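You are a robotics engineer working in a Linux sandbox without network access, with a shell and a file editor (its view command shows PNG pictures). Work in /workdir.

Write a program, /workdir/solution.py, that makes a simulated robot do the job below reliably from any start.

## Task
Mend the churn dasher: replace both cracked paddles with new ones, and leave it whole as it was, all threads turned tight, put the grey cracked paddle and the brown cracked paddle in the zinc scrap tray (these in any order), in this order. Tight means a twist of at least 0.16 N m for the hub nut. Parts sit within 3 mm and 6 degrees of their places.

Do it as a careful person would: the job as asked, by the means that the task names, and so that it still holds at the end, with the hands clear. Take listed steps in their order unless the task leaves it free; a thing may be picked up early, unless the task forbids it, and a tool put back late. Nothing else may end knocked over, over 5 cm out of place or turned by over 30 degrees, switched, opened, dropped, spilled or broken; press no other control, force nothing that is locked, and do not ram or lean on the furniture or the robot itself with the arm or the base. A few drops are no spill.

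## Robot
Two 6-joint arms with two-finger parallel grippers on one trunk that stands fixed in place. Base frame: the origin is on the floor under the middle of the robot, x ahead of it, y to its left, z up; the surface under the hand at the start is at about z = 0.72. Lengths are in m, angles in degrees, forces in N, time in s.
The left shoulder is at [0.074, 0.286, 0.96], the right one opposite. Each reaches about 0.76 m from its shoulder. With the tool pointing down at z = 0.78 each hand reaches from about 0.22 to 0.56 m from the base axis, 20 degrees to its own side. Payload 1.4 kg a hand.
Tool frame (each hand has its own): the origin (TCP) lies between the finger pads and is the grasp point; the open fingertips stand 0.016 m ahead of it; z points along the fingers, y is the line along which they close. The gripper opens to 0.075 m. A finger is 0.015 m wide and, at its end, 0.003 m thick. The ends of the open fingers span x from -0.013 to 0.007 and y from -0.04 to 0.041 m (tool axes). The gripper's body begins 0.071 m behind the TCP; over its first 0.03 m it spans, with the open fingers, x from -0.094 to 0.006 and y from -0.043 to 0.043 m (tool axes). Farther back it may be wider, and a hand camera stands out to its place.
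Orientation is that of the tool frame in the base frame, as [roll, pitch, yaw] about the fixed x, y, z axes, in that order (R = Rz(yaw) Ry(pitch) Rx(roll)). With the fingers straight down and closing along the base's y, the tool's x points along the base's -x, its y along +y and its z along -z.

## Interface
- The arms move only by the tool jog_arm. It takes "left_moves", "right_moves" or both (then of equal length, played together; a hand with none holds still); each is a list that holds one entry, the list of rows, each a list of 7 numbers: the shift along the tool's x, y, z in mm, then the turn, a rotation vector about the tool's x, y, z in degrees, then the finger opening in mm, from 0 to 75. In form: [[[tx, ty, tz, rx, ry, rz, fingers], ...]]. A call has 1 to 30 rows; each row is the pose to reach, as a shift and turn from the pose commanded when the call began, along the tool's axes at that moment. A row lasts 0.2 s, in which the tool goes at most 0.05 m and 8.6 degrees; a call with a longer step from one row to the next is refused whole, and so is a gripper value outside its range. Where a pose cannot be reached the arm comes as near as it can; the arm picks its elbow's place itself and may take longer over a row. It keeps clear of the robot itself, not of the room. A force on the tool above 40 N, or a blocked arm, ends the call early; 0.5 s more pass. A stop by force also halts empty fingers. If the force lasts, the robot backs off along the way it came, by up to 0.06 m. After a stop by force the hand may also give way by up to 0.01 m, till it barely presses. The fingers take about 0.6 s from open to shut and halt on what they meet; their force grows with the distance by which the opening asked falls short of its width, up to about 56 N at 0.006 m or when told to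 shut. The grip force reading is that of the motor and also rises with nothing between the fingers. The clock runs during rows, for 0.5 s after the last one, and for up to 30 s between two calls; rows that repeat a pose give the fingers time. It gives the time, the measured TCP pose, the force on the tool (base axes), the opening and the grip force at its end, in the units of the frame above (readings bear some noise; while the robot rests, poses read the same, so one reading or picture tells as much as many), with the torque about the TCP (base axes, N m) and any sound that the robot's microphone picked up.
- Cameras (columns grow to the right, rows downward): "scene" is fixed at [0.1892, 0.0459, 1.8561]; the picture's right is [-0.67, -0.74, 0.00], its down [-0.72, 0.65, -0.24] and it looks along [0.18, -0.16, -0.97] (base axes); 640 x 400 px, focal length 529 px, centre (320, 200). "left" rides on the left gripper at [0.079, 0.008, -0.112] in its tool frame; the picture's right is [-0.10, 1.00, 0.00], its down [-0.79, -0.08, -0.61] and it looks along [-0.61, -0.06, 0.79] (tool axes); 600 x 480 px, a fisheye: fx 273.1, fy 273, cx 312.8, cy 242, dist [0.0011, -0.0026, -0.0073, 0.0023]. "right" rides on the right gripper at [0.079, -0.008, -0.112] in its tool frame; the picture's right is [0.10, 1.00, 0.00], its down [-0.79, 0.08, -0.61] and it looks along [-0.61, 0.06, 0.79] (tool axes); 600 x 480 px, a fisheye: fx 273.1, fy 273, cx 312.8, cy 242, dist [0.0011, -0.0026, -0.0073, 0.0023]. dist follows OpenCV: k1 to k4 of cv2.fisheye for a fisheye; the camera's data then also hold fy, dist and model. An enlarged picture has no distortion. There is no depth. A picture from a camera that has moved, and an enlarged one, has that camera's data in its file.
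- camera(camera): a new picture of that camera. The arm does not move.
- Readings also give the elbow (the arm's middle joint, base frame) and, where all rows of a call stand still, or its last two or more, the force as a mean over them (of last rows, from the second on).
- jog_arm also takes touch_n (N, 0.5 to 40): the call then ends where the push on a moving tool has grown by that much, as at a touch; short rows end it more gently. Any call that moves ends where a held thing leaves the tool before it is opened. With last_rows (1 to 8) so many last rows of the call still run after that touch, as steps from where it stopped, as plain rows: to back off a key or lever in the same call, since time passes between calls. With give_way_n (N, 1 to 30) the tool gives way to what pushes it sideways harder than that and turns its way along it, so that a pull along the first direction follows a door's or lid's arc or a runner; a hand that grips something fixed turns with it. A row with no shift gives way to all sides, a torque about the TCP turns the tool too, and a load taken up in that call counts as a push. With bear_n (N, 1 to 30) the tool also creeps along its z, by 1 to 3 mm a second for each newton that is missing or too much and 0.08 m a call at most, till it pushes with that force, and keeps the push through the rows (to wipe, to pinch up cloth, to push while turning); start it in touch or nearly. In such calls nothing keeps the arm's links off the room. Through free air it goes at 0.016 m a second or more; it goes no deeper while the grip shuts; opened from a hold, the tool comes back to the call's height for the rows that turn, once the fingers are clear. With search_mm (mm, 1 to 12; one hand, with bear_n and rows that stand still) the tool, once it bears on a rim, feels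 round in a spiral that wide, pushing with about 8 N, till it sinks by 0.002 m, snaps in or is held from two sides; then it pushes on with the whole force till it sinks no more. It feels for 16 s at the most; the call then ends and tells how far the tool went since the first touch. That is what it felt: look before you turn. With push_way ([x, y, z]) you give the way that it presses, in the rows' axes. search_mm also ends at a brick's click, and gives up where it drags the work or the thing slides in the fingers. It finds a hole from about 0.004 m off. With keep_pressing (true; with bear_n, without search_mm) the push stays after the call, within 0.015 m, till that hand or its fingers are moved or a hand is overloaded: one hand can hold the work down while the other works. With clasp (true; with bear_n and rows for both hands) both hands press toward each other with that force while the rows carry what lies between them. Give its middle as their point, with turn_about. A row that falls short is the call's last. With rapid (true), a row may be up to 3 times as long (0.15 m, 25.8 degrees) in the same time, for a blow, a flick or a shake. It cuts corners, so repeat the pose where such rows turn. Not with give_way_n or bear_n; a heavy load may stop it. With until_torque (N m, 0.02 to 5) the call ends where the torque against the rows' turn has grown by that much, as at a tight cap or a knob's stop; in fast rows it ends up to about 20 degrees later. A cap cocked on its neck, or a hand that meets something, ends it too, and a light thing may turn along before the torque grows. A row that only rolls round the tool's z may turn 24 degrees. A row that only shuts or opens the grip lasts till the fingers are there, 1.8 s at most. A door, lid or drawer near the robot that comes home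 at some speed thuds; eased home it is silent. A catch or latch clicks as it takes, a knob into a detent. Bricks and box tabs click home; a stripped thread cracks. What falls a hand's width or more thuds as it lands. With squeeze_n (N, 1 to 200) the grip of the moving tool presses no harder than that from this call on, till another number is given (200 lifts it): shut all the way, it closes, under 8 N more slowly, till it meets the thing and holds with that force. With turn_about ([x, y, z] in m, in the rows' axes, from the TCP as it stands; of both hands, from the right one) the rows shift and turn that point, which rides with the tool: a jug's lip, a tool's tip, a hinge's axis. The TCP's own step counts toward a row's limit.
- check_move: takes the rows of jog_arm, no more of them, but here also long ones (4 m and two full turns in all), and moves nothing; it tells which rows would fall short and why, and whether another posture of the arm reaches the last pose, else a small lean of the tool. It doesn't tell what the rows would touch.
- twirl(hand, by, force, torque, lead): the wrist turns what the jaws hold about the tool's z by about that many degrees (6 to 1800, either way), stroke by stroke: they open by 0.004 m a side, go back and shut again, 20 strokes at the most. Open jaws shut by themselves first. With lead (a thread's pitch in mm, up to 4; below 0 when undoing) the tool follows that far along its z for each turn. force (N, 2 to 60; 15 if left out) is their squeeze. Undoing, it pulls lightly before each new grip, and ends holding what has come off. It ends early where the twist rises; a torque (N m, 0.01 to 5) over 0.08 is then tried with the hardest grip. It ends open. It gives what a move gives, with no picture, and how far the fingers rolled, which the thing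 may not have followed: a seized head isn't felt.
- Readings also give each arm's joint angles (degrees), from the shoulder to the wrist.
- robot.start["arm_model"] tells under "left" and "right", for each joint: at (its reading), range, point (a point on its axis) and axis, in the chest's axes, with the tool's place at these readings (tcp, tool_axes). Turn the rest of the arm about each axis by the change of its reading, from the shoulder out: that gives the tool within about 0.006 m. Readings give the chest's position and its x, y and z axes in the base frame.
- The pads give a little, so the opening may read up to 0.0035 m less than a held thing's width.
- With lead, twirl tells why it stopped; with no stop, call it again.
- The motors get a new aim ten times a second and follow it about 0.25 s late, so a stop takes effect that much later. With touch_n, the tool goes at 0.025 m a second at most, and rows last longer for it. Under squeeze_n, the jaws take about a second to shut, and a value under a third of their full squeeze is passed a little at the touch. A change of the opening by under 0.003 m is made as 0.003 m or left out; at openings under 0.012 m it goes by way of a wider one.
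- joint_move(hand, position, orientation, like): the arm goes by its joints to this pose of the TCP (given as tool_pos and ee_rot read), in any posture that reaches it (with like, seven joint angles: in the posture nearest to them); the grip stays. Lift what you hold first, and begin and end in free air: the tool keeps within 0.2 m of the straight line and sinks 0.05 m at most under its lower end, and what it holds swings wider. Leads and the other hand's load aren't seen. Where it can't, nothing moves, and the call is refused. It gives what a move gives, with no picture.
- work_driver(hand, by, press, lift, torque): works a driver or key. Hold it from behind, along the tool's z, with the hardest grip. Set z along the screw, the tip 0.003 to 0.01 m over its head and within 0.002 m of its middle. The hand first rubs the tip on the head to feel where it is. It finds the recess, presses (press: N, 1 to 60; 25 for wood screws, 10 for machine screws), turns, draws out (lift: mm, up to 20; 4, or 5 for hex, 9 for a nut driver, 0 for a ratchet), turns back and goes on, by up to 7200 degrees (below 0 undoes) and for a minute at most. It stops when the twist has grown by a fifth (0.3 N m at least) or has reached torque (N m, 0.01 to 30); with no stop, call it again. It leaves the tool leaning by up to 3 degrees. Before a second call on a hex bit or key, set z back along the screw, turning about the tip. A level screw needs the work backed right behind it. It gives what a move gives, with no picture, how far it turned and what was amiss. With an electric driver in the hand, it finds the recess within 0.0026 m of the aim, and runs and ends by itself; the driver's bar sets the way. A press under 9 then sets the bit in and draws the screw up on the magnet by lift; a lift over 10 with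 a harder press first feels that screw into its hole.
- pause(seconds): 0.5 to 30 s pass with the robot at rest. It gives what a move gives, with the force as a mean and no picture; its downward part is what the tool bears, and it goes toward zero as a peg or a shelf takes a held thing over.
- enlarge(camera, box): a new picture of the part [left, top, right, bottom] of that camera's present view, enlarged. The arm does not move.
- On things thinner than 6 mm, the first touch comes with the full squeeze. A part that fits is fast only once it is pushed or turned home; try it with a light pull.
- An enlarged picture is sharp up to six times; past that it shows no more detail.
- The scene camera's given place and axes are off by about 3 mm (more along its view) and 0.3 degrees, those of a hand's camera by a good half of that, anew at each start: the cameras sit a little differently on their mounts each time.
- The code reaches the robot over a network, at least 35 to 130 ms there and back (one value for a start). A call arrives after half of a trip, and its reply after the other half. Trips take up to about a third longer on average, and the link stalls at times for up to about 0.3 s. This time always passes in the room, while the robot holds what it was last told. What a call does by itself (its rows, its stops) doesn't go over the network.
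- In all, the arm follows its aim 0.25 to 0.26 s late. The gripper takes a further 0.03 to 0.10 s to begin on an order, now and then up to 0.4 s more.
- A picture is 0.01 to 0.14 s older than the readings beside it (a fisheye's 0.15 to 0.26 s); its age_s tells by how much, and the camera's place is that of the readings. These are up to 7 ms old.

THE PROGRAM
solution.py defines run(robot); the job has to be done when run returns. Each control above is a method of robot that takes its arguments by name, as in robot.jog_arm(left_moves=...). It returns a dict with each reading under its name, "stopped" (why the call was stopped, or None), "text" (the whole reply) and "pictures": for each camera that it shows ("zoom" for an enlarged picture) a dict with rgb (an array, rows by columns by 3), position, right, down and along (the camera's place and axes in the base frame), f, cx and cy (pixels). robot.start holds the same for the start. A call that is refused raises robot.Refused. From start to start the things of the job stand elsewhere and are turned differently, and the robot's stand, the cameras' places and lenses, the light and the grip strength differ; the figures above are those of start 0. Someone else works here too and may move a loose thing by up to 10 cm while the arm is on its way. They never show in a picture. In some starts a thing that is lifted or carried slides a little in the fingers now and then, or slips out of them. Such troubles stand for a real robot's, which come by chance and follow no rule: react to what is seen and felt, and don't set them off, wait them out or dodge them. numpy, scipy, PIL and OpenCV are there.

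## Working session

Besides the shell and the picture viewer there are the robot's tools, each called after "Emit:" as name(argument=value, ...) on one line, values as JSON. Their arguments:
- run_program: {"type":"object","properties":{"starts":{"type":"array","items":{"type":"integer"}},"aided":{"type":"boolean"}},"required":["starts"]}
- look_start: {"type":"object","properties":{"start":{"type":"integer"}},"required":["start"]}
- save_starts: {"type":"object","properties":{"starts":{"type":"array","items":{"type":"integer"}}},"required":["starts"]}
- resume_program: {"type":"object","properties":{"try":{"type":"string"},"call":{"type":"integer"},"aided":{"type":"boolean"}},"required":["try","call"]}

Start 0 reads:
time_s: 0.0
left_tool_pos: [0.2704, 0.0409, 1.0038]
left_ee_rot: [180.0, 0.5, 179.6]
left_force: [0.4, -0.1, -0.2]
left_ft_torque: [-0.04, -0.01, 0.01]
left_opening: 0.075
left_grip_force: 0.1
left_joint angles: [45.7, 20.5, 0.0, 74.8, 84.4, 90.4, 45.3]
left_elbow: [0.1381, 0.22, 1.2069]
right_tool_pos: [0.2284, -0.4986, 1.0011]
right_ee_rot: [-179.3, 0.1, 179.7]
right_force: [0.2, 0.3, -0.7]
right_ft_torque: [0.0, 0.02, 0.05]
right_opening: 0.075
right_grip_force: 0.0
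right_joint angles: [-42.9, 3.7, 0.0, 95.9, 79.9, 90.4, -42.6]
right_elbow: [0.0869, -0.325, 1.2232]
chest position: [-0.0001, -0.0, 0.96]
chest axes: [[1.0, 0.0, 0.0], [0.0, 1.0, 0.0], [0.0, 0.0, 1.0]]
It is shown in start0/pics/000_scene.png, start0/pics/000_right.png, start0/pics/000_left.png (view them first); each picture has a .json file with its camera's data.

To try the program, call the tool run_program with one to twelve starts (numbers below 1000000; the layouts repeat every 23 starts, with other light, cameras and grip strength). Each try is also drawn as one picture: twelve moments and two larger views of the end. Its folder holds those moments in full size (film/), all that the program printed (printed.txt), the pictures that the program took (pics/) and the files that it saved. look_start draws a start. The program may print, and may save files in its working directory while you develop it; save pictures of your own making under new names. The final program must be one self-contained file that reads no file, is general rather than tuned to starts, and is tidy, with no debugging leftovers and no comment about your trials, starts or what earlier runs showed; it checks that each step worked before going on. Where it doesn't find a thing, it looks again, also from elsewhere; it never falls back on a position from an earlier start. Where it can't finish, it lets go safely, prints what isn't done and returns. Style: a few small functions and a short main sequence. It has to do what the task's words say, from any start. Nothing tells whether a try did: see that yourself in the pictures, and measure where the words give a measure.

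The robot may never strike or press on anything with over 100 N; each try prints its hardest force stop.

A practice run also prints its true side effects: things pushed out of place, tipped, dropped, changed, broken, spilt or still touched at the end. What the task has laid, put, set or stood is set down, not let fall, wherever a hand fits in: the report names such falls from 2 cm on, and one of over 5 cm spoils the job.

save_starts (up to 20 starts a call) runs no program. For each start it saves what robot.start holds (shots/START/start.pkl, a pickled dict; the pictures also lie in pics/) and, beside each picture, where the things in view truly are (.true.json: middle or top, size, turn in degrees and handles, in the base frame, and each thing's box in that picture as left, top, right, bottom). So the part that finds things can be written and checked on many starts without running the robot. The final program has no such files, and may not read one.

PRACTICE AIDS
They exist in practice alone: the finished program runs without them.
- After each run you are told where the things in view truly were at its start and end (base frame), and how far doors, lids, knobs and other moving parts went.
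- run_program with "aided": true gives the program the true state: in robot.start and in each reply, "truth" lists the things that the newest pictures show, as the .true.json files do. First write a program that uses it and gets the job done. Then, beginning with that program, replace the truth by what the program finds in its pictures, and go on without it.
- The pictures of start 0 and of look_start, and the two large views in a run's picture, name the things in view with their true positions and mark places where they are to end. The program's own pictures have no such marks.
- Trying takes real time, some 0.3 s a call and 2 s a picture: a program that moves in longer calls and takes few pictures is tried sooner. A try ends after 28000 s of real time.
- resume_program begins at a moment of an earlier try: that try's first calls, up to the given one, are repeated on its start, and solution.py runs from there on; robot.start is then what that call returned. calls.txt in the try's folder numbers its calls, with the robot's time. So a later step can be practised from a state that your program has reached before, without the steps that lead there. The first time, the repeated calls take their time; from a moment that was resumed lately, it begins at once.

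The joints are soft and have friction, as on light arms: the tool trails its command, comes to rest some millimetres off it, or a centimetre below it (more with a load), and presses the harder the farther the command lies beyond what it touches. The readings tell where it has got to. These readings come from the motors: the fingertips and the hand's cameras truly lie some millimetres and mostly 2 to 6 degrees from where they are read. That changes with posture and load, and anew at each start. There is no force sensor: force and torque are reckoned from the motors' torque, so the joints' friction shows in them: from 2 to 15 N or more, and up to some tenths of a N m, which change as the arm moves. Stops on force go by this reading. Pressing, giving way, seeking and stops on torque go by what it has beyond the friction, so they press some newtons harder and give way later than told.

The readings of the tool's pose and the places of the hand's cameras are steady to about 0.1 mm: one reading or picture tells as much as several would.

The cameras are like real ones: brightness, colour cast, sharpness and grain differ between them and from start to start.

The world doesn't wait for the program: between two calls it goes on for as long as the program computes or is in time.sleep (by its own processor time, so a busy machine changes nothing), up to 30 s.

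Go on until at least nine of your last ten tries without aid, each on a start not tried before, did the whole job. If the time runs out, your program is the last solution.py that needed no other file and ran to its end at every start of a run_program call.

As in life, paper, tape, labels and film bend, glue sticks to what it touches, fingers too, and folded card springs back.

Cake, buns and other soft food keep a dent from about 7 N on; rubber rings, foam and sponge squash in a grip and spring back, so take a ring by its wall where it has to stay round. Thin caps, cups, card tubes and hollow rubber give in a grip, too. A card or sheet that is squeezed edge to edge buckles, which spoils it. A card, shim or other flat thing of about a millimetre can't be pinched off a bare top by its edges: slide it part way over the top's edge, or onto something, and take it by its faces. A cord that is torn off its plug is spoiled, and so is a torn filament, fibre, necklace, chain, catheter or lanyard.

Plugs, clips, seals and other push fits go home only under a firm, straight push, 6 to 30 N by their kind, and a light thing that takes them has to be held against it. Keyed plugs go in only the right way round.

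```bash
cd /workdir; ls -laR . | head -50; cat start0/pics/*.json; nproc; python3 -V
```

```text
.:
total 16
drwxr-xr-x  4 agent agent 4096 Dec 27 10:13 .
drwxr-xr-x 22 root  root  4096 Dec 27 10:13 ..
drwxr-xr-x  2 agent agent 4096 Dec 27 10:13 pics
drwxr-xr-x  3 agent agent 4096 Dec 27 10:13 start0

./pics:
total 8
drwxr-xr-x 2 agent agent 4096 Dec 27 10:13 .
drwxr-xr-x 4 agent agent 4096 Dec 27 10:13 ..

./start0:
total 12
drwxr-xr-x 3 agent agent 4096 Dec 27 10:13 .
drwxr-xr-x 4 agent agent 4096 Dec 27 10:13 ..
drwxr-xr-x 2 agent agent 4096 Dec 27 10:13 pics

./start0/pics:
total 1020
drwxr-xr-x 2 agent agent   4096 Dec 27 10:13 .
drwxr-xr-x 3 agent agent   4096 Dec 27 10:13 ..
-rw-r--r-- 1 agent agent    273 Jan  1  1970 000_left.json
-rw-r--r-- 1 agent agent 352763 Jan  1  1970 000_left.png
-rw-r--r-- 1 agent agent    276 Jan  1  1970 000_right.json
-rw-r--r-- 1 agent agent 335801 Jan  1  1970 000_right.png
-rw-r--r-- 1 agent agent    198 Jan  1  1970 000_scene.json
-rw-r--r-- 1 agent agent 329404 Jan  1  1970 000_scene.png
{"position": [0.1898, 0.0493, 1.1144], "right": [0.1049, 0.9945, 0.0012], "down": [0.781, -0.0832, 0.619], "along": [0.6157, -0.064, -0.7854], "f": 273.1, "cx": 312.8, "cy": 242.0, "fy": 273.0, "dist": [0.0011, -0.0026, -0.0073, 0.0023], "model": "fisheye", "age_s": 0.258}{"position": [0.1501, -0.5055, 1.1136], "right": [-0.0919, 0.9957, -0.0116], "down": [0.787, 0.0798, 0.6119], "along": [0.6101, 0.0471, -0.7909], "f": 273.1, "cx": 312.8, "cy": 242.0, "fy": 273.0, "dist": [0.0011, -0.0026, -0.0073, 0.0023], "model": "fisheye", "age_s": 0.204}{"position": [0.1892, 0.0459, 1.8561], "right": [-0.6728, -0.7398, 0.0], "down": [-0.7184, 0.6533, -0.2389], "along": [0.1768, -0.1608, -0.971], "f": 529.4, "cx": 320.0, "cy": 200.0, "age_s": 0.104}2
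Python 3.13.15
```

View /workdir/start0/pics/000_scene.png

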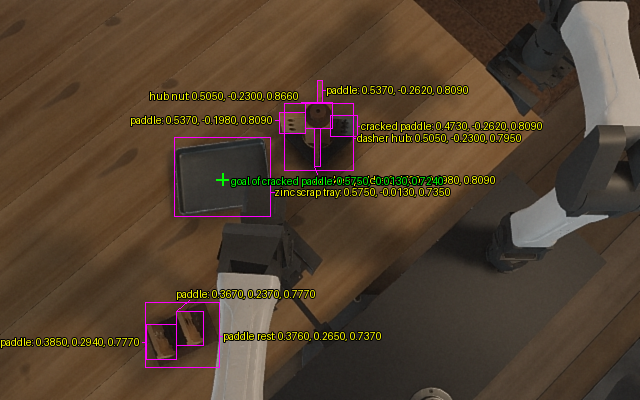

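View /workdir/start0/pics/000_right.png

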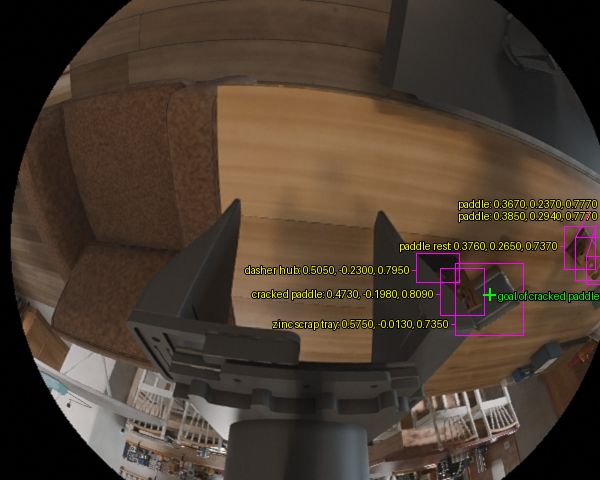

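View /workdir/start0/pics/000_left.png

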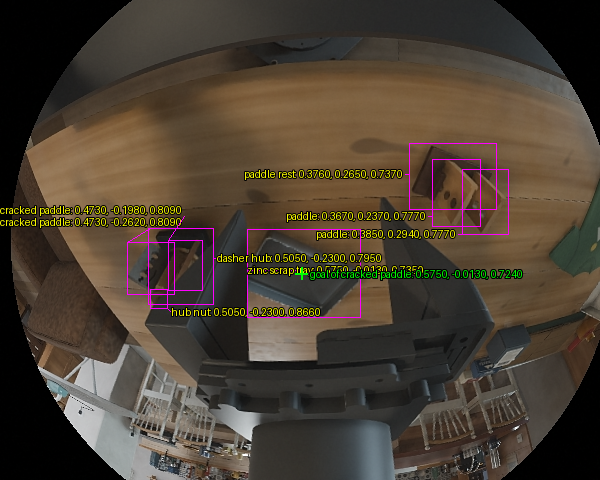

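Emit:
save_starts(starts=[0,1,2,3,4,5,6,7,8,9,10,11,12,13,14,15,16,17,18,19])

```text
shots/0: start.pkl, pics/000_scene.true.json, pics/000_right.true.json, pics/000_left.true.json
shots/1: start.pkl, pics/000_scene.true.json, pics/000_right.true.json, pics/000_left.true.json
shots/2: start.pkl, pics/000_scene.true.json, pics/000_right.true.json, pics/000_left.true.json
shots/3: start.pkl, pics/000_scene.true.json, pics/000_right.true.json, pics/000_left.true.json
shots/4: start.pkl, pics/000_scene.true.json, pics/000_right.true.json, pics/000_left.true.json
shots/5: start.pkl, pics/000_scene.true.json, pics/000_right.true.json, pics/000_left.true.json
shots/6: start.pkl, pics/000_scene.true.json, pics/000_right.true.json, pics/000_left.true.json
shots/7: start.pkl, pics/000_scene.true.json, pics/000_right.true.json, pics/000_left.true.json
shots/8: start.pkl, pics/000_scene.true.json, pics/000_right.true.json, pics/000_left.true.json
shots/9: start.pkl, pics/000_scene.true.json, pics/000_right.true.json, pics/000_left.true.json
shots/10: start.pkl, pics/000_scene.true.json, pics/000_right.true.json, pics/000_left.true.json
shots/11: start.pkl, pics/000_scene.true.json, pics/000_right.true.json, pics/000_left.true.json
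shots/12: start.pkl, pics/000_scene.true.json, pics/000_right.true.json, pics/000_left.true.json
shots/13: start.pkl, pics/000_scene.true.json, pics/000_right.true.json, pics/000_left.true.json
shots/14: start.pkl, pics/000_scene.true.json, pics/000_right.true.json, pics/000_left.true.json
shots/15: start.pkl, pics/000_scene.true.json, pics/000_right.true.json, pics/000_left.true.json
shots/16: start.pkl, pics/000_scene.true.json, pics/000_right.true.json, pics/000_left.true.json
shots/17: start.pkl, pics/000_scene.true.json, pics/000_right.true.json, pics/000_left.true.json
shots/18: start.pkl, pics/000_scene.true.json, pics/000_right.true.json, pics/000_left.true.json
shots/19: start.pkl, pics/000_scene.true.json, pics/000_right.true.json, pics/000_left.true.json
```

Emit:
save_starts(starts=[20,21,22,23,24,25,26,27,28,29,30,31,32,33,34,35,36,37,38,39])

```text
shots/20: start.pkl, pics/000_scene.true.json, pics/000_right.true.json, pics/000_left.true.json
shots/21: start.pkl, pics/000_scene.true.json, pics/000_right.true.json, pics/000_left.true.json
shots/22: start.pkl, pics/000_scene.true.json, pics/000_right.true.json, pics/000_left.true.json
shots/23: start.pkl, pics/000_scene.true.json, pics/000_right.true.json, pics/000_left.true.json
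shots/24: start.pkl, pics/000_scene.true.json, pics/000_right.true.json, pics/000_left.true.json
shots/25: start.pkl, pics/000_scene.true.json, pics/000_right.true.json, pics/000_left.true.json
shots/26: start.pkl, pics/000_scene.true.json, pics/000_right.true.json, pics/000_left.true.json
shots/27: start.pkl, pics/000_scene.true.json, pics/000_right.true.json, pics/000_left.true.json
shots/28: start.pkl, pics/000_scene.true.json, pics/000_right.true.json, pics/000_left.true.json
shots/29: start.pkl, pics/000_scene.true.json, pics/000_right.true.json, pics/000_left.true.json
shots/30: start.pkl, pics/000_scene.true.json, pics/000_right.true.json, pics/000_left.true.json
shots/31: start.pkl, pics/000_scene.true.json, pics/000_right.true.json, pics/000_left.true.json
shots/32: start.pkl, pics/000_scene.true.json, pics/000_right.true.json, pics/000_left.true.json
shots/33: start.pkl, pics/000_scene.true.json, pics/000_right.true.json, pics/000_left.true.json
shots/34: start.pkl, pics/000_scene.true.json, pics/000_right.true.json, pics/000_left.true.json
shots/35: start.pkl, pics/000_scene.true.json, pics/000_right.true.json, pics/000_left.true.json
shots/36: start.pkl, pics/000_scene.true.json, pics/000_right.true.json, pics/000_left.true.json
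shots/37: start.pkl, pics/000_scene.true.json, pics/000_right.true.json, pics/000_left.true.json
shots/38: start.pkl, pics/000_scene.true.json, pics/000_right.true.json, pics/000_left.true.json
shots/39: start.pkl, pics/000_scene.true.json, pics/000_right.true.json, pics/000_left.true.json
```

```bash
cd /workdir; ls shots/0 shots/0/pics; cat shots/0/pics/000_scene.true.json; python3 -c "
import pickle
s=pickle.load(open('shots/0/start.pkl','rb'))
for k,v in s.items():
    if k=='pictures':
        for c,p in v.items(): print(c,{a:(b if a!='rgb' else b.shape) for a,b in p.items()})
    else: print(repr(k),v)
"; pip list 2>/dev/null
```

```text
shots/0:
pics
start.pkl

shots/0/pics:
000_left.json
000_left.png
000_left.true.json
000_right.json
000_right.png
000_right.true.json
000_scene.json
000_scene.png
000_scene.true.json
{"time_s": 0.0, "things": [{"name": "paddle", "centre": [0.385, 0.294, 0.777], "size": [0.065, 0.015, 0.09], "yaw": -17.0, "tilt": 0, "foot_top_z": [0.732, 0.821], "box": [146, 324, 176, 359]}, {"name": "paddle", "centre": [0.537, -0.262, 0.809], "size": [0.065, 0.015, 0.09], "yaw": -45.0, "tilt": 0, "foot_top_z": [0.764, 0.854], "box": [317, 80, 322, 103]}, {"name": "paddle", "centre": [0.537, -0.198, 0.809], "size": [0.065, 0.015, 0.09], "yaw": 45.0, "tilt": 0, "foot_top_z": [0.764, 0.854], "box": [279, 112, 305, 133]}, {"name": "paddle", "centre": [0.367, 0.237, 0.777], "size": [0.065, 0.015, 0.09], "yaw": -17.0, "tilt": 0, "foot_top_z": [0.732, 0.821], "box": [176, 311, 203, 345]}, {"name": "hub nut", "centre": [0.505, -0.23, 0.866], "size": [0.054, 0.054, 0.024], "yaw": -90.0, "tilt": 0, "foot_top_z": [0.854, 0.878], "box": [305, 102, 332, 128]}, {"name": "cracked paddle", "centre": [0.473, -0.262, 0.809], "size": [0.065, 0.015, 0.09], "yaw": -135.0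, "tilt": 0, "foot_top_z": [0.764, 0.854], "box": [330, 115, 357, 136]}, {"name": "cracked paddle", "centre": [0.473, -0.198, 0.809], "size": [0.065, 0.015, 0.09], "yaw": 135.0, "tilt": 0, "foot_top_z": [0.764, 0.854], "box": [314, 128, 320, 166]}, {"name": "scrap tray", "top": [0.575, -0.013, 0.724], "size": [0.194, 0.144], "yaw": 56.0}, {"name": "paddle rest", "centre": [0.376, 0.265, 0.737], "size": [0.13, 0.084, 0.034], "yaw": -107.0, "tilt": 0, "foot_top_z": [0.72, 0.754], "box": [145, 302, 219, 367]}, {"name": "zinc scrap tray", "centre": [0.575, -0.013, 0.735], "size": [0.2, 0.15, 0.03], "yaw": 56.0, "tilt": 0, "foot_top_z": [0.72, 0.75], "box": [174, 137, 270, 216]}, {"name": "dasher hub", "centre": [0.505, -0.23, 0.795], "size": [0.11, 0.11, 0.15], "yaw": -90.0, "tilt": 0, "foot_top_z": [0.72, 0.87], "box": [284, 103, 353, 170]}]}'stopped' None
'text' time_s: 0.0
left_tool_pos: [0.2704, 0.0409, 1.0038]
left_ee_rot: [180.0, 0.5, 179.6]
left_force: [0.4, -0.1, -0.2]
left_ft_torque: [-0.04, -0.01, 0.01]
left_opening: 0.075
left_grip_force: 0.1
left_joint angles: [45.7, 20.5, 0.0, 74.8, 84.4, 90.4, 45.3]
left_elbow: [0.1381, 0.22, 1.2069]
right_tool_pos: [0.2284, -0.4986, 1.0011]
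right_ee_rot: [-179.3, 0.1, 179.7]
right_force: [0.2, 0.3, -0.7]
right_ft_torque: [0.0, 0.02, 0.05]
right_opening: 0.075
right_grip_force: 0.0
right_joint angles: [-42.9, 3.7, 0.0, 95.9, 79.9, 90.4, -42.6]
right_elbow: [0.0869, -0.325, 1.2232]
chest position: [-0.0001, -0.0, 0.96]
chest axes: [[1.0, 0.0, 0.0], [0.0, 1.0, 0.0], [0.0, 0.0, 1.0]]
'time_s' 0.0
'left_tool_pos' [0.2704, 0.0409, 1.0038]
'left_ee_rot' [180.0, 0.5, 179.6]
'left_force' [0.4, -0.1, -0.2]
'left_ft_torque' [-0.04, -0.01, 0.01]
'left_opening' 0.075
'left_grip_force' 0.1
'left_joint angles' [45.7, 20.5, 0.0, 74.8, 84.4, 90.4, 45.3]
'left_elbow' [0.1381, 0.22, 1.2069]
'right_tool_pos' [0.2284, -0.4986, 1.0011]
'right_ee_rot' [-179.3, 0.1, 179.7]
'right_force' [0.2, 0.3, -0.7]
'right_ft_torque' [0.0, 0.02, 0.05]
'right_opening' 0.075
'right_grip_force' 0.0
'right_joint angles' [-42.9, 3.7, 0.0, 95.9, 79.9, 90.4, -42.6]
'right_elbow' [0.0869, -0.325, 1.2232]
'chest position' [-0.0001, -0.0, 0.96]
'chest axes' [[1.0, 0.0, 0.0], [0.0, 1.0, 0.0], [0.0, 0.0, 1.0]]
scene {'position': array([0.1892, 0.0459, 1.8561]), 'right': array([-0.6728, -0.7398,  0.    ]), 'down': array([-0.7184,  0.6533, -0.2389]), 'along': array([ 0.1768, -0.1608, -0.971 ]), 'f': 529.4, 'cx': 320.0, 'cy': 200.0, 'age_s': 0.104, 'rgb': (400, 640, 3)}
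right {'position': array([ 0.1501, -0.5055,  1.1136]), 'right': array([-0.0919,  0.9957, -0.0116]), 'down': array([0.787 , 0.0798, 0.6119]), 'along': array([ 0.6101,  0.0471, -0.7909]), 'f': 273.1, 'cx': 312.8, 'cy': 242.0, 'fy': 273.0, 'dist': array([ 0.0011, -0.0026, -0.0073,  0.0023]), 'model': 'fisheye', 'age_s': 0.204, 'rgb': (480, 600, 3)}
left {'position': array([0.1898, 0.0493, 1.1144]), 'right': array([0.1049, 0.9945, 0.0012]), 'down': array([ 0.781 , -0.0832,  0.619 ]), 'along': array([ 0.6157, -0.064 , -0.7854]), 'f': 273.1, 'cx': 312.8, 'cy': 242.0, 'fy': 273.0, 'dist': array([ 0.0011, -0.0026, -0.0073,  0.0023]), 'model': 'fisheye', 'age_s': 0.258, 'rgb': (480, 600, 3)}
'arm_model' {'left': {'at': [45.69, 20.45, 0.0, 74.82, 84.36, 90.39, 45.33], 'range': [[-148.0, 173.0], [-88.0, 118.0], [0.0, 0.0], [2.0, 175.0], [-88.0, 88.0], [2.0, 178.0], [-118.0, 118.0]], 'point': [[0.06, 0.3, -0.0409], [0.074, 0.2857, 0.0], [0.074, 0.2857, 0.0], [0.1384, 0.2197, 0.2474], [0.3127, 0.0411, 0.2846], [0.3406, 0.0126, 0.2108], [0.3134, 0.0408, 0.1753]], 'axis': [[0.0, 0.0, -1.0], [0.7155, 0.6986, 0.0], [0.0, 0.0, 0.0], [0.7155, 0.6986, 0.0], [0.7155, 0.6986, 0.0], [0.6986, -0.7155, 0.0064], [-0.0094, -0.0002, 1.0]], 'slides': [False, False, False, False, False, False, False], 'tcp': [0.2706, 0.0411, 0.0439], 'tool_axes': [[-0.9999, 0.0062, -0.0094], [0.0062, 1.0, 0.0002], [0.0094, 0.0002, -1.0]]}, 'right': {'at': [-42.87, 3.71, 0.0, 95.92, 79.86, 90.45, -42.62], 'range': [[-148.0, 173.0], [-88.0, 118.0], [0.0, 0.0], [2.0, 175.0], [-88.0, 88.0], [2.0, 178.0], [-118.0, 118.0]], 'point': [[0.06, -0.3, -0.0409], [0.0747, -0.3136, 0.0], [0.0747, -0.3136, 0.0], [0.0872, -0.3252, 0.2634], [0.2716, -0.4964, 0.2816], [0.301, -0.5237, 0.2079], [0.2721, -0.4972, 0.1723]], 'axis': [[0.0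, 0.0, 1.0], [0.6803, 0.7329, 0.0], [0.0, 0.0, 0.0], [0.6803, 0.7329, 0.0], [0.6803, 0.7329, 0.0], [-0.7329, 0.6803, -0.0088], [0.0011, -0.0117, -0.9999]], 'slides': [False, False, False, False, False, False, False], 'tcp': [0.2283, -0.4986, 0.0412], 'tool_axes': [[-1.0, 0.0044, -0.0012], [0.0044, 0.9999, -0.0117], [0.0011, -0.0117, -0.9999]]}}
```

```bash
cd /workdir; python3 -c "
import json,pickle
for i in range(40):
    t=json.load(open(f'shots/{i}/pics/000_scene.true.json'))['things']
    s=pickle.load(open(f'shots/{i}/start.pkl','rb'))
    print('---',i, s['left_tool_pos'],s['right_tool_pos'],s['pictures']['scene']['position'],s['pictures']['scene']['f'],s['chest position'])
    if i<26:
      for x in sorted(t,key=lambda x:x['name']):
        if 'centre' in x: print('   ',x['name'],x['centre'],x['size'],x['yaw'])
"; python3 -c "
import sys,pkgutil
print([m.name for m in pkgutil.iter_modules() if 'site-packages' in str(getattr(m.module_finder,'path',''))])
import cv2,scipy,numpy;print(cv2.__version__,scipy.__version__,numpy.__version__)"; free -g; which gcc g++
```

```text
--- 0 [0.2704, 0.0409, 1.0038] [0.2284, -0.4986, 1.0011] [0.1892 0.0459 1.8561] 529.4 [-0.0001, -0.0, 0.96]
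    cracked paddle [0.473, -0.262, 0.809] [0.065, 0.015, 0.09] -135.0
    cracked paddle [0.473, -0.198, 0.809] [0.065, 0.015, 0.09] 135.0
    dasher hub [0.505, -0.23, 0.795] [0.11, 0.11, 0.15] -90.0
    hub nut [0.505, -0.23, 0.866] [0.054, 0.054, 0.024] -90.0
    paddle [0.385, 0.294, 0.777] [0.065, 0.015, 0.09] -17.0
    paddle [0.537, -0.262, 0.809] [0.065, 0.015, 0.09] -45.0
    paddle [0.537, -0.198, 0.809] [0.065, 0.015, 0.09] 45.0
    paddle [0.367, 0.237, 0.777] [0.065, 0.015, 0.09] -17.0
    paddle rest [0.376, 0.265, 0.737] [0.13, 0.084, 0.034] -107.0
    zinc scrap tray [0.575, -0.013, 0.735] [0.2, 0.15, 0.03] 56.0
--- 1 [0.2727, 0.0285, 1.0045] [0.3271, -0.3628, 1.0028] [0.3084 0.0592 1.7581] 337.9 [-0.0001, 0.0001, 0.96]
    cracked paddle [0.423, -0.362, 0.809] [0.065, 0.015, 0.09] -135.0
    cracked paddle [0.423, -0.298, 0.809] [0.065, 0.015, 0.09] 135.0
    dasher hub [0.455, -0.33, 0.795] [0.11, 0.11, 0.15] -90.0
    hub nut [0.455, -0.33, 0.866] [0.054, 0.054, 0.024] -90.0
    paddle [0.506, 0.214, 0.777] [0.065, 0.015, 0.09] -31.0
    paddle [0.487, -0.362, 0.809] [0.065, 0.015, 0.09] -45.0
    paddle [0.487, -0.298, 0.809] [0.065, 0.015, 0.09] 45.0
    paddle [0.475, 0.163, 0.777] [0.065, 0.015, 0.09] -31.0
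    paddle rest [0.49, 0.188, 0.737] [0.13, 0.084, 0.034] -121.0
    zinc scrap tray [0.583, -0.128, 0.735] [0.2, 0.15, 0.03] 86.0
--- 2 [0.2708, 0.0206, 1.005] [0.276, -0.2816, 1.0026] [0.4302 0.0767 1.7435] 450.8 [0.0, 0.0001, 0.96]
    cracked paddle [0.473, -0.362, 0.809] [0.065, 0.015, 0.09] -135.0
    cracked paddle [0.473, -0.298, 0.809] [0.065, 0.015, 0.09] 135.0
    dasher hub [0.505, -0.33, 0.795] [0.11, 0.11, 0.15] -90.0
    hub nut [0.505, -0.33, 0.866] [0.054, 0.054, 0.024] -90.0
    paddle [0.487, 0.169, 0.777] [0.065, 0.015, 0.09] 13.0
    paddle [0.537, -0.362, 0.809] [0.065, 0.015, 0.09] -45.0
    paddle [0.537, -0.298, 0.809] [0.065, 0.015, 0.09] 45.0
    paddle [0.5, 0.111, 0.777] [0.065, 0.015, 0.09] 13.0
    paddle rest [0.493, 0.14, 0.737] [0.13, 0.084, 0.034] -77.0
    zinc scrap tray [0.486, -0.121, 0.735] [0.2, 0.15, 0.03] -113.0
--- 3 [0.2936, 0.4119, 1.0001] [0.2194, -0.5049, 1.0017] [ 0.6164 -0.043   1.8332] 504.2 [-0.0001, 0.0001, 0.9601]
    cracked paddle [0.423, -0.262, 0.809] [0.065, 0.015, 0.09] -135.0
    cracked paddle [0.423, -0.198, 0.809] [0.065, 0.015, 0.09] 135.0
    dasher hub [0.455, -0.23, 0.795] [0.11, 0.11, 0.15] -90.0
    hub nut [0.455, -0.23, 0.866] [0.054, 0.054, 0.024] -90.0
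    paddle [0.539, 0.236, 0.777] [0.065, 0.015, 0.09] -23.0
    paddle [0.487, -0.262, 0.809] [0.065, 0.015, 0.09] -45.0
    paddle [0.487, -0.198, 0.809] [0.065, 0.015, 0.09] 45.0
    paddle [0.516, 0.18, 0.777] [0.065, 0.015, 0.09] -23.0
    paddle rest [0.527, 0.208, 0.737] [0.13, 0.084, 0.034] -113.0
--- 4 [0.2994, 0.3985, 1.0006] [0.2096, -0.5159, 1.0016] [ 0.4199 -0.2469  1.8668] 433.0 [0.0, 0.0002, 0.96]
    cracked paddle [0.423, -0.312, 0.809] [0.065, 0.015, 0.09] -135.0
    cracked paddle [0.423, -0.248, 0.809] [0.065, 0.015, 0.09] 135.0
    dasher hub [0.455, -0.28, 0.795] [0.11, 0.11, 0.15] -90.0
    hub nut [0.455, -0.28, 0.866] [0.054, 0.054, 0.024] -90.0
    paddle [0.513, 0.265, 0.777] [0.065, 0.015, 0.09] 3.0
    paddle [0.487, -0.312, 0.809] [0.065, 0.015, 0.09] -45.0
    paddle [0.487, -0.248, 0.809] [0.065, 0.015, 0.09] 45.0
    paddle [0.516, 0.205, 0.777] [0.065, 0.015, 0.09] 3.0
    paddle rest [0.514, 0.235, 0.737] [0.13, 0.084, 0.034] -87.0
--- 5 [0.2921, 0.4187, 1.0011] [0.2273, -0.5035, 1.0022] [0.429  0.1815 1.8621] 499.6 [-0.0001, 0.0001, 0.96]
    cracked paddle [0.473, -0.262, 0.809] [0.065, 0.015, 0.09] -135.0
    cracked paddle [0.473, -0.198, 0.809] [0.065, 0.015, 0.09] 135.0
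    hub nut [0.505, -0.23, 0.866] [0.054, 0.054, 0.024] -90.0
    paddle [0.518, 0.263, 0.777] [0.065, 0.015, 0.09] 14.0
    paddle [0.537, -0.262, 0.809] [0.065, 0.015, 0.09] -45.0
    paddle [0.537, -0.198, 0.809] [0.065, 0.015, 0.09] 45.0
    paddle [0.532, 0.205, 0.777] [0.065, 0.015, 0.09] 14.0
    paddle rest [0.525, 0.234, 0.737] [0.13, 0.084, 0.034] -76.0
--- 6 [0.2994, 0.4004, 1.0018] [0.2067, -0.5133, 1.0288] [ 0.5659 -0.1249  1.8797] 483.1 [-0.0, 0.0, 0.9599]
    cracked paddle [0.473, -0.312, 0.809] [0.065, 0.015, 0.09] -135.0
    cracked paddle [0.473, -0.248, 0.809] [0.065, 0.015, 0.09] 135.0
    hub nut [0.505, -0.28, 0.866] [0.054, 0.054, 0.024] -90.0
    paddle [0.575, 0.231, 0.777] [0.065, 0.015, 0.09] 8.0
    paddle [0.537, -0.312, 0.809] [0.065, 0.015, 0.09] -45.0
    paddle [0.537, -0.248, 0.809] [0.065, 0.015, 0.09] 45.0
    paddle [0.583, 0.172, 0.777] [0.065, 0.015, 0.09] 8.0
    paddle rest [0.578, 0.201, 0.737] [0.13, 0.084, 0.034] -82.0
--- 7 [0.2607, 0.0783, 1.0039] [0.2287, -0.4977, 1.0002] [0.3792 0.1593 1.8647] 499.9 [-0.0001, 0.0002, 0.96]
    cracked paddle [0.473, -0.262, 0.809] [0.065, 0.015, 0.09] -135.0
    cracked paddle [0.473, -0.198, 0.809] [0.065, 0.015, 0.09] 135.0
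    hub nut [0.505, -0.23, 0.866] [0.054, 0.054, 0.024] -90.0
    paddle [0.375, 0.293, 0.777] [0.065, 0.015, 0.09] 18.0
    paddle [0.537, -0.262, 0.809] [0.065, 0.015, 0.09] -45.0
    paddle [0.537, -0.198, 0.809] [0.065, 0.015, 0.09] 45.0
    paddle [0.393, 0.236, 0.777] [0.065, 0.015, 0.09] 18.0
    paddle rest [0.384, 0.264, 0.737] [0.13, 0.084, 0.034] -72.0
    zinc scrap tray [0.572, 0.014, 0.735] [0.2, 0.15, 0.03] -42.0
--- 8 [0.2743, 0.0268, 1.0047] [0.3057, -0.2503, 1.0268] [0.5066 0.0904 1.7823] 495.4 [-0.0001, 0.0001, 0.9599]
    cracked paddle [0.473, -0.262, 0.809] [0.065, 0.015, 0.09] -135.0
    cracked paddle [0.473, -0.198, 0.809] [0.065, 0.015, 0.09] 135.0
    dasher hub [0.505, -0.23, 0.795] [0.11, 0.11, 0.15] -90.0
    hub nut [0.505, -0.23, 0.866] [0.054, 0.054, 0.024] -90.0
    paddle [0.391, 0.247, 0.777] [0.065, 0.015, 0.09] -35.0
    paddle [0.537, -0.262, 0.809] [0.065, 0.015, 0.09] -45.0
    paddle [0.537, -0.198, 0.809] [0.065, 0.015, 0.09] 45.0
    paddle [0.356, 0.198, 0.777] [0.065, 0.015, 0.09] -35.0
    paddle rest [0.373, 0.222, 0.737] [0.13, 0.084, 0.034] -125.0
    zinc scrap tray [0.587, -0.055, 0.735] [0.2, 0.15, 0.03] 179.0
--- 9 [0.275, 0.4419, 1.0] [0.2488, -0.4803, 1.0013] [ 0.2948 -0.3211  1.8186] 477.6 [0.0001, -0.0001, 0.9601]
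    cracked paddle [0.423, -0.212, 0.809] [0.065, 0.015, 0.09] -135.0
    cracked paddle [0.423, -0.148, 0.809] [0.065, 0.015, 0.09] 135.0
    dasher hub [0.455, -0.18, 0.795] [0.11, 0.11, 0.15] -90.0
    hub nut [0.455, -0.18, 0.866] [0.054, 0.054, 0.024] -90.0
    paddle [0.458, 0.363, 0.777] [0.065, 0.015, 0.09] -25.0
    paddle [0.487, -0.212, 0.809] [0.065, 0.015, 0.09] -45.0
    paddle [0.487, -0.148, 0.809] [0.065, 0.015, 0.09] 45.0
    paddle [0.433, 0.309, 0.777] [0.065, 0.015, 0.09] -25.0
    paddle rest [0.445, 0.336, 0.737] [0.13, 0.084, 0.034] -115.0
--- 10 [0.2594, 0.0888, 1.0031] [0.2427, -0.484, 1.0016] [0.461  0.2019 1.7916] 522.1 [-0.0, -0.0001, 0.9599]
    cracked paddle [0.423, -0.212, 0.809] [0.065, 0.015, 0.09] -135.0
    cracked paddle [0.423, -0.148, 0.809] [0.065, 0.015, 0.09] 135.0
    dasher hub [0.455, -0.18, 0.795] [0.11, 0.11, 0.15] -90.0
    hub nut [0.455, -0.18, 0.866] [0.054, 0.054, 0.024] -90.0
    paddle [0.376, 0.319, 0.777] [0.065, 0.015, 0.09] -2.0
    paddle [0.487, -0.212, 0.809] [0.065, 0.015, 0.09] -45.0
    paddle [0.487, -0.148, 0.809] [0.065, 0.015, 0.09] 45.0
    paddle [0.374, 0.259, 0.777] [0.065, 0.015, 0.09] -2.0
    paddle rest [0.375, 0.289, 0.737] [0.13, 0.084, 0.034] -92.0
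    zinc scrap tray [0.408, 0.064, 0.735] [0.2, 0.15, 0.03] 79.0
--- 11 [0.2989, 0.4071, 1.0001] [0.2155, -0.512, 1.002] [ 0.4179 -0.1413  1.8948] 432.8 [0.0001, -0.0, 0.9599]
    cracked paddle [0.523, -0.312, 0.809] [0.065, 0.015, 0.09] -135.0
    cracked paddle [0.523, -0.248, 0.809] [0.065, 0.015, 0.09] 135.0
    hub nut [0.555, -0.28, 0.866] [0.054, 0.054, 0.024] -90.0
    paddle [0.52, 0.263, 0.777] [0.065, 0.015, 0.09] 31.0
    paddle [0.587, -0.312, 0.809] [0.065, 0.015, 0.09] -45.0
    paddle [0.587, -0.248, 0.809] [0.065, 0.015, 0.09] 45.0
    paddle [0.552, 0.212, 0.777] [0.065, 0.015, 0.09] 31.0
    paddle rest [0.536, 0.237, 0.737] [0.13, 0.084, 0.034] -59.0
--- 12 [0.2573, 0.0916, 1.0036] [0.2486, -0.482, 1.0011] [ 0.5597 -0.1512  1.8286] 469.7 [-0.0, -0.0, 0.9601]
    cracked paddle [0.423, -0.212, 0.809] [0.065, 0.015, 0.09] -135.0
    cracked paddle [0.423, -0.148, 0.809] [0.065, 0.015, 0.09] 135.0
    dasher hub [0.455, -0.18, 0.795] [0.11, 0.11, 0.15] -90.0
    hub nut [0.455, -0.18, 0.866] [0.054, 0.054, 0.024] -90.0
    paddle [0.422, 0.362, 0.777] [0.065, 0.015, 0.09] 2.0
    paddle [0.487, -0.212, 0.809] [0.065, 0.015, 0.09] -45.0
    paddle [0.487, -0.148, 0.809] [0.065, 0.015, 0.09] 45.0
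    paddle [0.424, 0.302, 0.777] [0.065, 0.015, 0.09] 2.0
    paddle rest [0.423, 0.332, 0.737] [0.13, 0.084, 0.034] -88.0
    zinc scrap tray [0.408, 0.068, 0.735] [0.2, 0.15, 0.03] -19.0
--- 13 [0.3021, 0.1457, 1.0032] [0.2554, -0.475, 1.0052] [ 0.4836 -0.412   1.8131] 549.5 [0.0001, 0.0001, 0.9599]
    cracked paddle [0.473, -0.162, 0.809] [0.065, 0.015, 0.09] -135.0
    cracked paddle [0.473, -0.098, 0.809] [0.065, 0.015, 0.09] 135.0
    dasher hub [0.505, -0.13, 0.795] [0.11, 0.11, 0.15] -90.0
    hub nut [0.505, -0.13, 0.866] [0.054, 0.054, 0.024] -90.0
    paddle [0.387, 0.255, 0.777] [0.065, 0.015, 0.09] -8.0
    paddle [0.537, -0.162, 0.809] [0.065, 0.015, 0.09] -45.0
    paddle [0.537, -0.098, 0.809] [0.065, 0.015, 0.09] 45.0
    paddle [0.378, 0.196, 0.777] [0.065, 0.015, 0.09] -8.0
    paddle rest [0.382, 0.226, 0.737] [0.13, 0.084, 0.034] -98.0
    zinc scrap tray [0.636, 0.095, 0.735] [0.2, 0.15, 0.03] 179.0
--- 14 [0.2799, 0.4392, 0.9999] [0.244, -0.4853, 1.0006] [ 0.2731 -0.1023  1.8726] 467.9 [0.0001, -0.0001, 0.96]
    cracked paddle [0.473, -0.212, 0.809] [0.065, 0.015, 0.09] -135.0
    cracked paddle [0.473, -0.148, 0.809] [0.065, 0.015, 0.09] 135.0
    hub nut [0.505, -0.18, 0.866] [0.054, 0.054, 0.024] -90.0
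    paddle [0.593, 0.275, 0.777] [0.065, 0.015, 0.09] 23.0
    paddle [0.537, -0.212, 0.809] [0.065, 0.015, 0.09] -45.0
    paddle [0.537, -0.148, 0.809] [0.065, 0.015, 0.09] 45.0
    paddle [0.617, 0.22, 0.777] [0.065, 0.015, 0.09] 23.0
--- 15 [0.306, 0.1295, 1.0035] [0.2545, -0.4725, 1.0017] [ 0.5297 -0.3446  1.8325] 549.5 [0.0001, 0.0, 0.9599]
    cracked paddle [0.473, -0.162, 0.809] [0.065, 0.015, 0.09] -135.0
    cracked paddle [0.473, -0.098, 0.809] [0.065, 0.015, 0.09] 135.0
    dasher hub [0.505, -0.13, 0.795] [0.11, 0.11, 0.15] -90.0
    hub nut [0.505, -0.13, 0.866] [0.054, 0.054, 0.024] -90.0
    paddle [0.388, 0.266, 0.777] [0.065, 0.015, 0.09] -23.0
    paddle [0.537, -0.162, 0.809] [0.065, 0.015, 0.09] -45.0
    paddle [0.537, -0.098, 0.809] [0.065, 0.015, 0.09] 45.0
    paddle [0.364, 0.211, 0.777] [0.065, 0.015, 0.09] -23.0
    paddle rest [0.376, 0.238, 0.737] [0.13, 0.084, 0.034] -113.0
    zinc scrap tray [0.641, 0.08, 0.735] [0.2, 0.15, 0.03] -128.0
--- 16 [0.2739, 0.0167, 1.0051] [0.3107, -0.2413, 1.0315] [0.6752 0.1734 2.0589] 549.5 [-0.0, -0.0001, 0.96]
    cracked paddle [0.423, -0.312, 0.809] [0.065, 0.015, 0.09] -135.0
    cracked paddle [0.423, -0.248, 0.809] [0.065, 0.015, 0.09] 135.0
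    dasher hub [0.455, -0.28, 0.795] [0.11, 0.11, 0.15] -90.0
    hub nut [0.455, -0.28, 0.866] [0.054, 0.054, 0.024] -90.0
    paddle [0.371, 0.248, 0.777] [0.065, 0.015, 0.09] -30.0
    paddle [0.487, -0.312, 0.809] [0.065, 0.015, 0.09] -45.0
    paddle [0.487, -0.248, 0.809] [0.065, 0.015, 0.09] 45.0
    paddle [0.341, 0.196, 0.777] [0.065, 0.015, 0.09] -30.0
    paddle rest [0.356, 0.222, 0.737] [0.13, 0.084, 0.034] -120.0
    zinc scrap tray [0.352, -0.076, 0.735] [0.2, 0.15, 0.03] -20.0
--- 17 [0.3063, 0.3859, 1.0021] [0.1955, -0.521, 1.0274] [ 0.255  -0.1315  1.8785] 549.5 [-0.0001, 0.0001, 0.96]
    cracked paddle [0.523, -0.362, 0.809] [0.065, 0.015, 0.09] -135.0
    cracked paddle [0.523, -0.298, 0.809] [0.065, 0.015, 0.09] 135.0
    hub nut [0.555, -0.33, 0.866] [0.054, 0.054, 0.024] -90.0
    paddle [0.557, 0.184, 0.777] [0.065, 0.015, 0.09] -19.0
    paddle [0.587, -0.362, 0.809] [0.065, 0.015, 0.09] -45.0
    paddle [0.587, -0.298, 0.809] [0.065, 0.015, 0.09] 45.0
    paddle [0.537, 0.128, 0.777] [0.065, 0.015, 0.09] -19.0
    paddle rest [0.547, 0.156, 0.737] [0.13, 0.084, 0.034] -109.0
--- 18 [0.2703, 0.0457, 1.004] [0.2099, -0.5142, 1.0045] [0.6584 0.1039 1.7754] 549.5 [-0.0002, 0.0001, 0.9599]
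    cracked paddle [0.473, -0.312, 0.809] [0.065, 0.015, 0.09] -135.0
    cracked paddle [0.473, -0.248, 0.809] [0.065, 0.015, 0.09] 135.0
    dasher hub [0.505, -0.28, 0.795] [0.11, 0.11, 0.15] -90.0
    hub nut [0.505, -0.28, 0.866] [0.054, 0.054, 0.024] -90.0
    paddle [0.458, 0.239, 0.777] [0.065, 0.015, 0.09] 24.0
    paddle [0.537, -0.312, 0.809] [0.065, 0.015, 0.09] -45.0
    paddle [0.537, -0.248, 0.809] [0.065, 0.015, 0.09] 45.0
    paddle [0.483, 0.185, 0.777] [0.065, 0.015, 0.09] 24.0
    paddle rest [0.47, 0.212, 0.737] [0.13, 0.084, 0.034] -66.0
    zinc scrap tray [0.494, -0.006, 0.735] [0.2, 0.15, 0.03] 104.0
--- 19 [0.2781, 0.4403, 1.0012] [0.2442, -0.4836, 1.0013] [ 0.0584 -0.0096  1.8073] 541.3 [-0.0, 0.0, 0.9601]
    cracked paddle [0.423, -0.212, 0.809] [0.065, 0.015, 0.09] -135.0
    cracked paddle [0.423, -0.148, 0.809] [0.065, 0.015, 0.09] 135.0
    dasher hub [0.455, -0.18, 0.795] [0.11, 0.11, 0.15] -90.0
    hub nut [0.455, -0.18, 0.866] [0.054, 0.054, 0.024] -90.0
    paddle [0.54, 0.298, 0.777] [0.065, 0.015, 0.09] -2.0
    paddle [0.487, -0.212, 0.809] [0.065, 0.015, 0.09] -45.0
    paddle [0.487, -0.148, 0.809] [0.065, 0.015, 0.09] 45.0
    paddle [0.538, 0.238, 0.777] [0.065, 0.015, 0.09] -2.0
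    paddle rest [0.539, 0.268, 0.737] [0.13, 0.084, 0.034] -92.0
--- 20 [0.2998, 0.1415, 1.003] [0.2581, -0.4689, 1.0008] [ 0.723  -0.0368  1.7776] 549.5 [0.0002, 0.0002, 0.9599]
    cracked paddle [0.473, -0.162, 0.809] [0.065, 0.015, 0.09] -135.0
    cracked paddle [0.473, -0.098, 0.809] [0.065, 0.015, 0.09] 135.0
    dasher hub [0.505, -0.13, 0.795] [0.11, 0.11, 0.15] -90.0
    hub nut [0.505, -0.13, 0.866] [0.054, 0.054, 0.024] -90.0
    paddle [0.475, 0.321, 0.777] [0.065, 0.015, 0.09] -13.0
    paddle [0.537, -0.162, 0.809] [0.065, 0.015, 0.09] -45.0
    paddle [0.537, -0.098, 0.809] [0.065, 0.015, 0.09] 45.0
    paddle [0.461, 0.262, 0.777] [0.065, 0.015, 0.09] -13.0
    paddle rest [0.468, 0.291, 0.737] [0.13, 0.084, 0.034] -103.0
    zinc scrap tray [0.501, 0.078, 0.735] [0.2, 0.15, 0.03] 36.0
--- 21 [0.2663, 0.0674, 1.0032] [0.3265, -0.2207, 1.0031] [0.5629 0.2049 1.6902] 436.7 [0.0, 0.0001, 0.9598]
    cracked paddle [0.423, -0.212, 0.809] [0.065, 0.015, 0.09] -135.0
    cracked paddle [0.423, -0.148, 0.809] [0.065, 0.015, 0.09] 135.0
    dasher hub [0.455, -0.18, 0.795] [0.11, 0.11, 0.15] -90.0
    hub nut [0.455, -0.18, 0.866] [0.054, 0.054, 0.024] -90.0
    paddle [0.456, 0.316, 0.777] [0.065, 0.015, 0.09] -1.0
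    paddle [0.487, -0.212, 0.809] [0.065, 0.015, 0.09] -45.0
    paddle [0.487, -0.148, 0.809] [0.065, 0.015, 0.09] 45.0
    paddle [0.455, 0.256, 0.777] [0.065, 0.015, 0.09] -1.0
    paddle rest [0.456, 0.286, 0.737] [0.13, 0.084, 0.034] -91.0
    zinc scrap tray [0.477, 0.08, 0.735] [0.2, 0.15, 0.03] -109.0
--- 22 [0.2941, 0.1568, 1.0038] [0.2654, -0.4628, 1.0019] [0.5311 0.1655 1.8406] 523.8 [0.0001, 0.0, 0.9599]
    cracked paddle [0.473, -0.162, 0.809] [0.065, 0.015, 0.09] -135.0
    cracked paddle [0.473, -0.098, 0.809] [0.065, 0.015, 0.09] 135.0
    dasher hub [0.505, -0.13, 0.795] [0.11, 0.11, 0.15] -90.0
    hub nut [0.505, -0.13, 0.866] [0.054, 0.054, 0.024] -90.0
    paddle [0.532, 0.409, 0.777] [0.065, 0.015, 0.09] 19.0
    paddle [0.537, -0.162, 0.809] [0.065, 0.015, 0.09] -45.0
    paddle [0.537, -0.098, 0.809] [0.065, 0.015, 0.09] 45.0
    paddle [0.552, 0.352, 0.777] [0.065, 0.015, 0.09] 19.0
    paddle rest [0.542, 0.38, 0.737] [0.13, 0.084, 0.034] -71.0
    zinc scrap tray [0.47, 0.082, 0.735] [0.2, 0.15, 0.03] 14.0
--- 23 [0.2596, 0.0814, 1.0033] [0.3096, -0.2434, 1.032] [0.3947 0.1523 1.7998] 485.4 [0.0, 0.0001, 0.96]
    cracked paddle [0.473, -0.262, 0.809] [0.065, 0.015, 0.09] -135.0
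    cracked paddle [0.473, -0.198, 0.809] [0.065, 0.015, 0.09] 135.0
    dasher hub [0.505, -0.23, 0.795] [0.11, 0.11, 0.15] -90.0
    hub nut [0.505, -0.23, 0.866] [0.054, 0.054, 0.024] -90.0
    paddle [0.385, 0.294, 0.777] [0.065, 0.015, 0.09] -17.0
    paddle [0.537, -0.262, 0.809] [0.065, 0.015, 0.09] -45.0
    paddle [0.537, -0.198, 0.809] [0.065, 0.015, 0.09] 45.0
    paddle [0.367, 0.237, 0.777] [0.065, 0.015, 0.09] -17.0
    paddle rest [0.376, 0.265, 0.737] [0.13, 0.084, 0.034] -107.0
    zinc scrap tray [0.575, -0.013, 0.735] [0.2, 0.15, 0.03] 56.0
--- 24 [0.3063, 0.3027, 1.0028] [0.1892, -0.5278, 1.0024] [ 0.2728 -0.2404  1.8452] 471.0 [-0.0, -0.0001, 0.9601]
    cracked paddle [0.423, -0.362, 0.809] [0.065, 0.015, 0.09] -135.0
    cracked paddle [0.423, -0.298, 0.809] [0.065, 0.015, 0.09] 135.0
    dasher hub [0.455, -0.33, 0.795] [0.11, 0.11, 0.15] -90.0
    hub nut [0.455, -0.33, 0.866] [0.054, 0.054, 0.024] -90.0
    paddle [0.506, 0.214, 0.777] [0.065, 0.015, 0.09] -31.0
    paddle [0.487, -0.362, 0.809] [0.065, 0.015, 0.09] -45.0
    paddle [0.487, -0.298, 0.809] [0.065, 0.015, 0.09] 45.0
    paddle [0.475, 0.163, 0.777] [0.065, 0.015, 0.09] -31.0
    paddle rest [0.49, 0.188, 0.737] [0.13, 0.084, 0.034] -121.0
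--- 25 [0.3094, 0.3749, 1.0022] [0.1877, -0.5305, 1.0031] [ 0.4604 -0.0538  1.8766] 482.1 [-0.0001, 0.0, 0.9601]
    cracked paddle [0.473, -0.362, 0.809] [0.065, 0.015, 0.09] -135.0
    cracked paddle [0.473, -0.298, 0.809] [0.065, 0.015, 0.09] 135.0
    dasher hub [0.505, -0.33, 0.795] [0.11, 0.11, 0.15] -90.0
    hub nut [0.505, -0.33, 0.866] [0.054, 0.054, 0.024] -90.0
    paddle [0.487, 0.169, 0.777] [0.065, 0.015, 0.09] 13.0
    paddle [0.537, -0.362, 0.809] [0.065, 0.015, 0.09] -45.0
    paddle [0.537, -0.298, 0.809] [0.065, 0.015, 0.09] 45.0
    paddle [0.5, 0.111, 0.777] [0.065, 0.015, 0.09] 13.0
    paddle rest [0.493, 0.14, 0.737] [0.13, 0.084, 0.034] -77.0
--- 26 [0.2961, 0.4129, 1.0003] [0.3072, -0.2473, 1.0028] [0.5276 0.1829 1.7308] 415.5 [-0.0001, -0.0001, 0.9598]
--- 27 [0.3003, 0.3991, 1.0003] [0.2104, -0.5183, 1.0022] [0.1176 0.0646 1.8377] 478.9 [-0.0001, 0.0, 0.9601]
--- 28 [0.2903, 0.4187, 1.0013] [0.3063, -0.2481, 1.0029] [0.3199 0.1699 1.7536] 367.5 [-0.0001, 0.0, 0.9599]
--- 29 [0.3002, 0.401, 1.0006] [0.2882, -0.269, 1.0029] [0.3619 0.3616 1.7122] 391.5 [-0.0001, -0.0001, 0.9599]
--- 30 [0.2706, 0.0445, 1.0041] [0.2298, -0.5015, 1.0006] [0.5581 0.0019 1.8828] 524.4 [0.0, -0.0, 0.9601]
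--- 31 [0.2721, 0.0337, 1.0058] [0.2227, -0.503, 1.0007] [0.5079 0.0069 1.8629] 436.7 [0.0, -0.0, 0.9601]
--- 32 [0.2616, 0.0874, 1.003] [0.3473, -0.233, 1.0068] [ 0.6049 -0.132   1.6756] 435.8 [-0.0, 0.0, 0.9599]
--- 33 [0.2537, 0.0969, 1.0035] [0.2447, -0.4856, 1.0301] [0.3109 0.0885 1.8311] 392.3 [0.0001, -0.0, 0.9599]
--- 34 [0.2972, 0.4064, 1.0013] [0.2152, -0.5146, 1.0021] [0.1367 0.0571 1.8519] 422.0 [0.0001, 0.0, 0.96]
--- 35 [0.2751, 0.4441, 1.0008] [0.2487, -0.4815, 1.0004] [ 0.2295 -0.0431  1.8589] 453.0 [-0.0001, 0.0002, 0.9599]
--- 36 [0.2547, 0.096, 1.0036] [0.287, -0.1692, 1.0026] [ 0.6922 -0.0191  1.7296] 435.4 [-0.0001, 0.0001, 0.96]
--- 37 [0.2805, 0.4399, 1.0004] [0.2441, -0.485, 1.0005] [0.5365 0.0272 1.8835] 462.8 [-0.0, -0.0, 0.9601]
--- 38 [0.2548, 0.0967, 1.0036] [0.257, -0.4744, 1.0011] [ 0.6642 -0.3012  1.8221] 549.5 [-0.0001, -0.0001, 0.96]
--- 39 [0.272, 0.0053, 1.0052] [0.2, -0.5219, 1.0013] [ 0.5651 -0.0928  2.1873] 549.5 [-0.0, 0.0001, 0.96]
['OpenGL', 'PIL', 'absl', 'etils', 'fsspec', 'glfw', 'importlib_resources', 'mujoco', 'numpy', 'scipy', 'typing_extensions', 'zipp']
4.12.0 1.16.1 2.3.5
               total        used        free      shared  buff/cache   available
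Mem:               3           0           3           0           0           3
Swap:              0           0           0which: no gcc in (/usr/local/sbin:/usr/local/bin:/usr/sbin:/usr/bin:/sbin:/bin)
which: no g++ in (/usr/local/sbin:/usr/local/bin:/usr/sbin:/usr/bin:/sbin:/bin)
```

```bash
cd /workdir; mkdir -p v; python3 -c "
import pickle,cv2,numpy as np
for b in range(2):
  ims=[]
  for i in range(b*12,b*12+12):
    s=pickle.load(open(f'shots/{i}/start.pkl','rb'))
    im=s['pictures']['scene']['rgb'][:,:,::-1].copy()
    cv2.putText(im,str(i),(5,25),0,0.9,(0,255,255),2)
    ims.append(im)
  cv2.imwrite(f'v/m{b}.png',np.vstack([np.hstack(ims[r*3:r*3+3]) for r in range(4)]))
"
```

```text
(no output)
```

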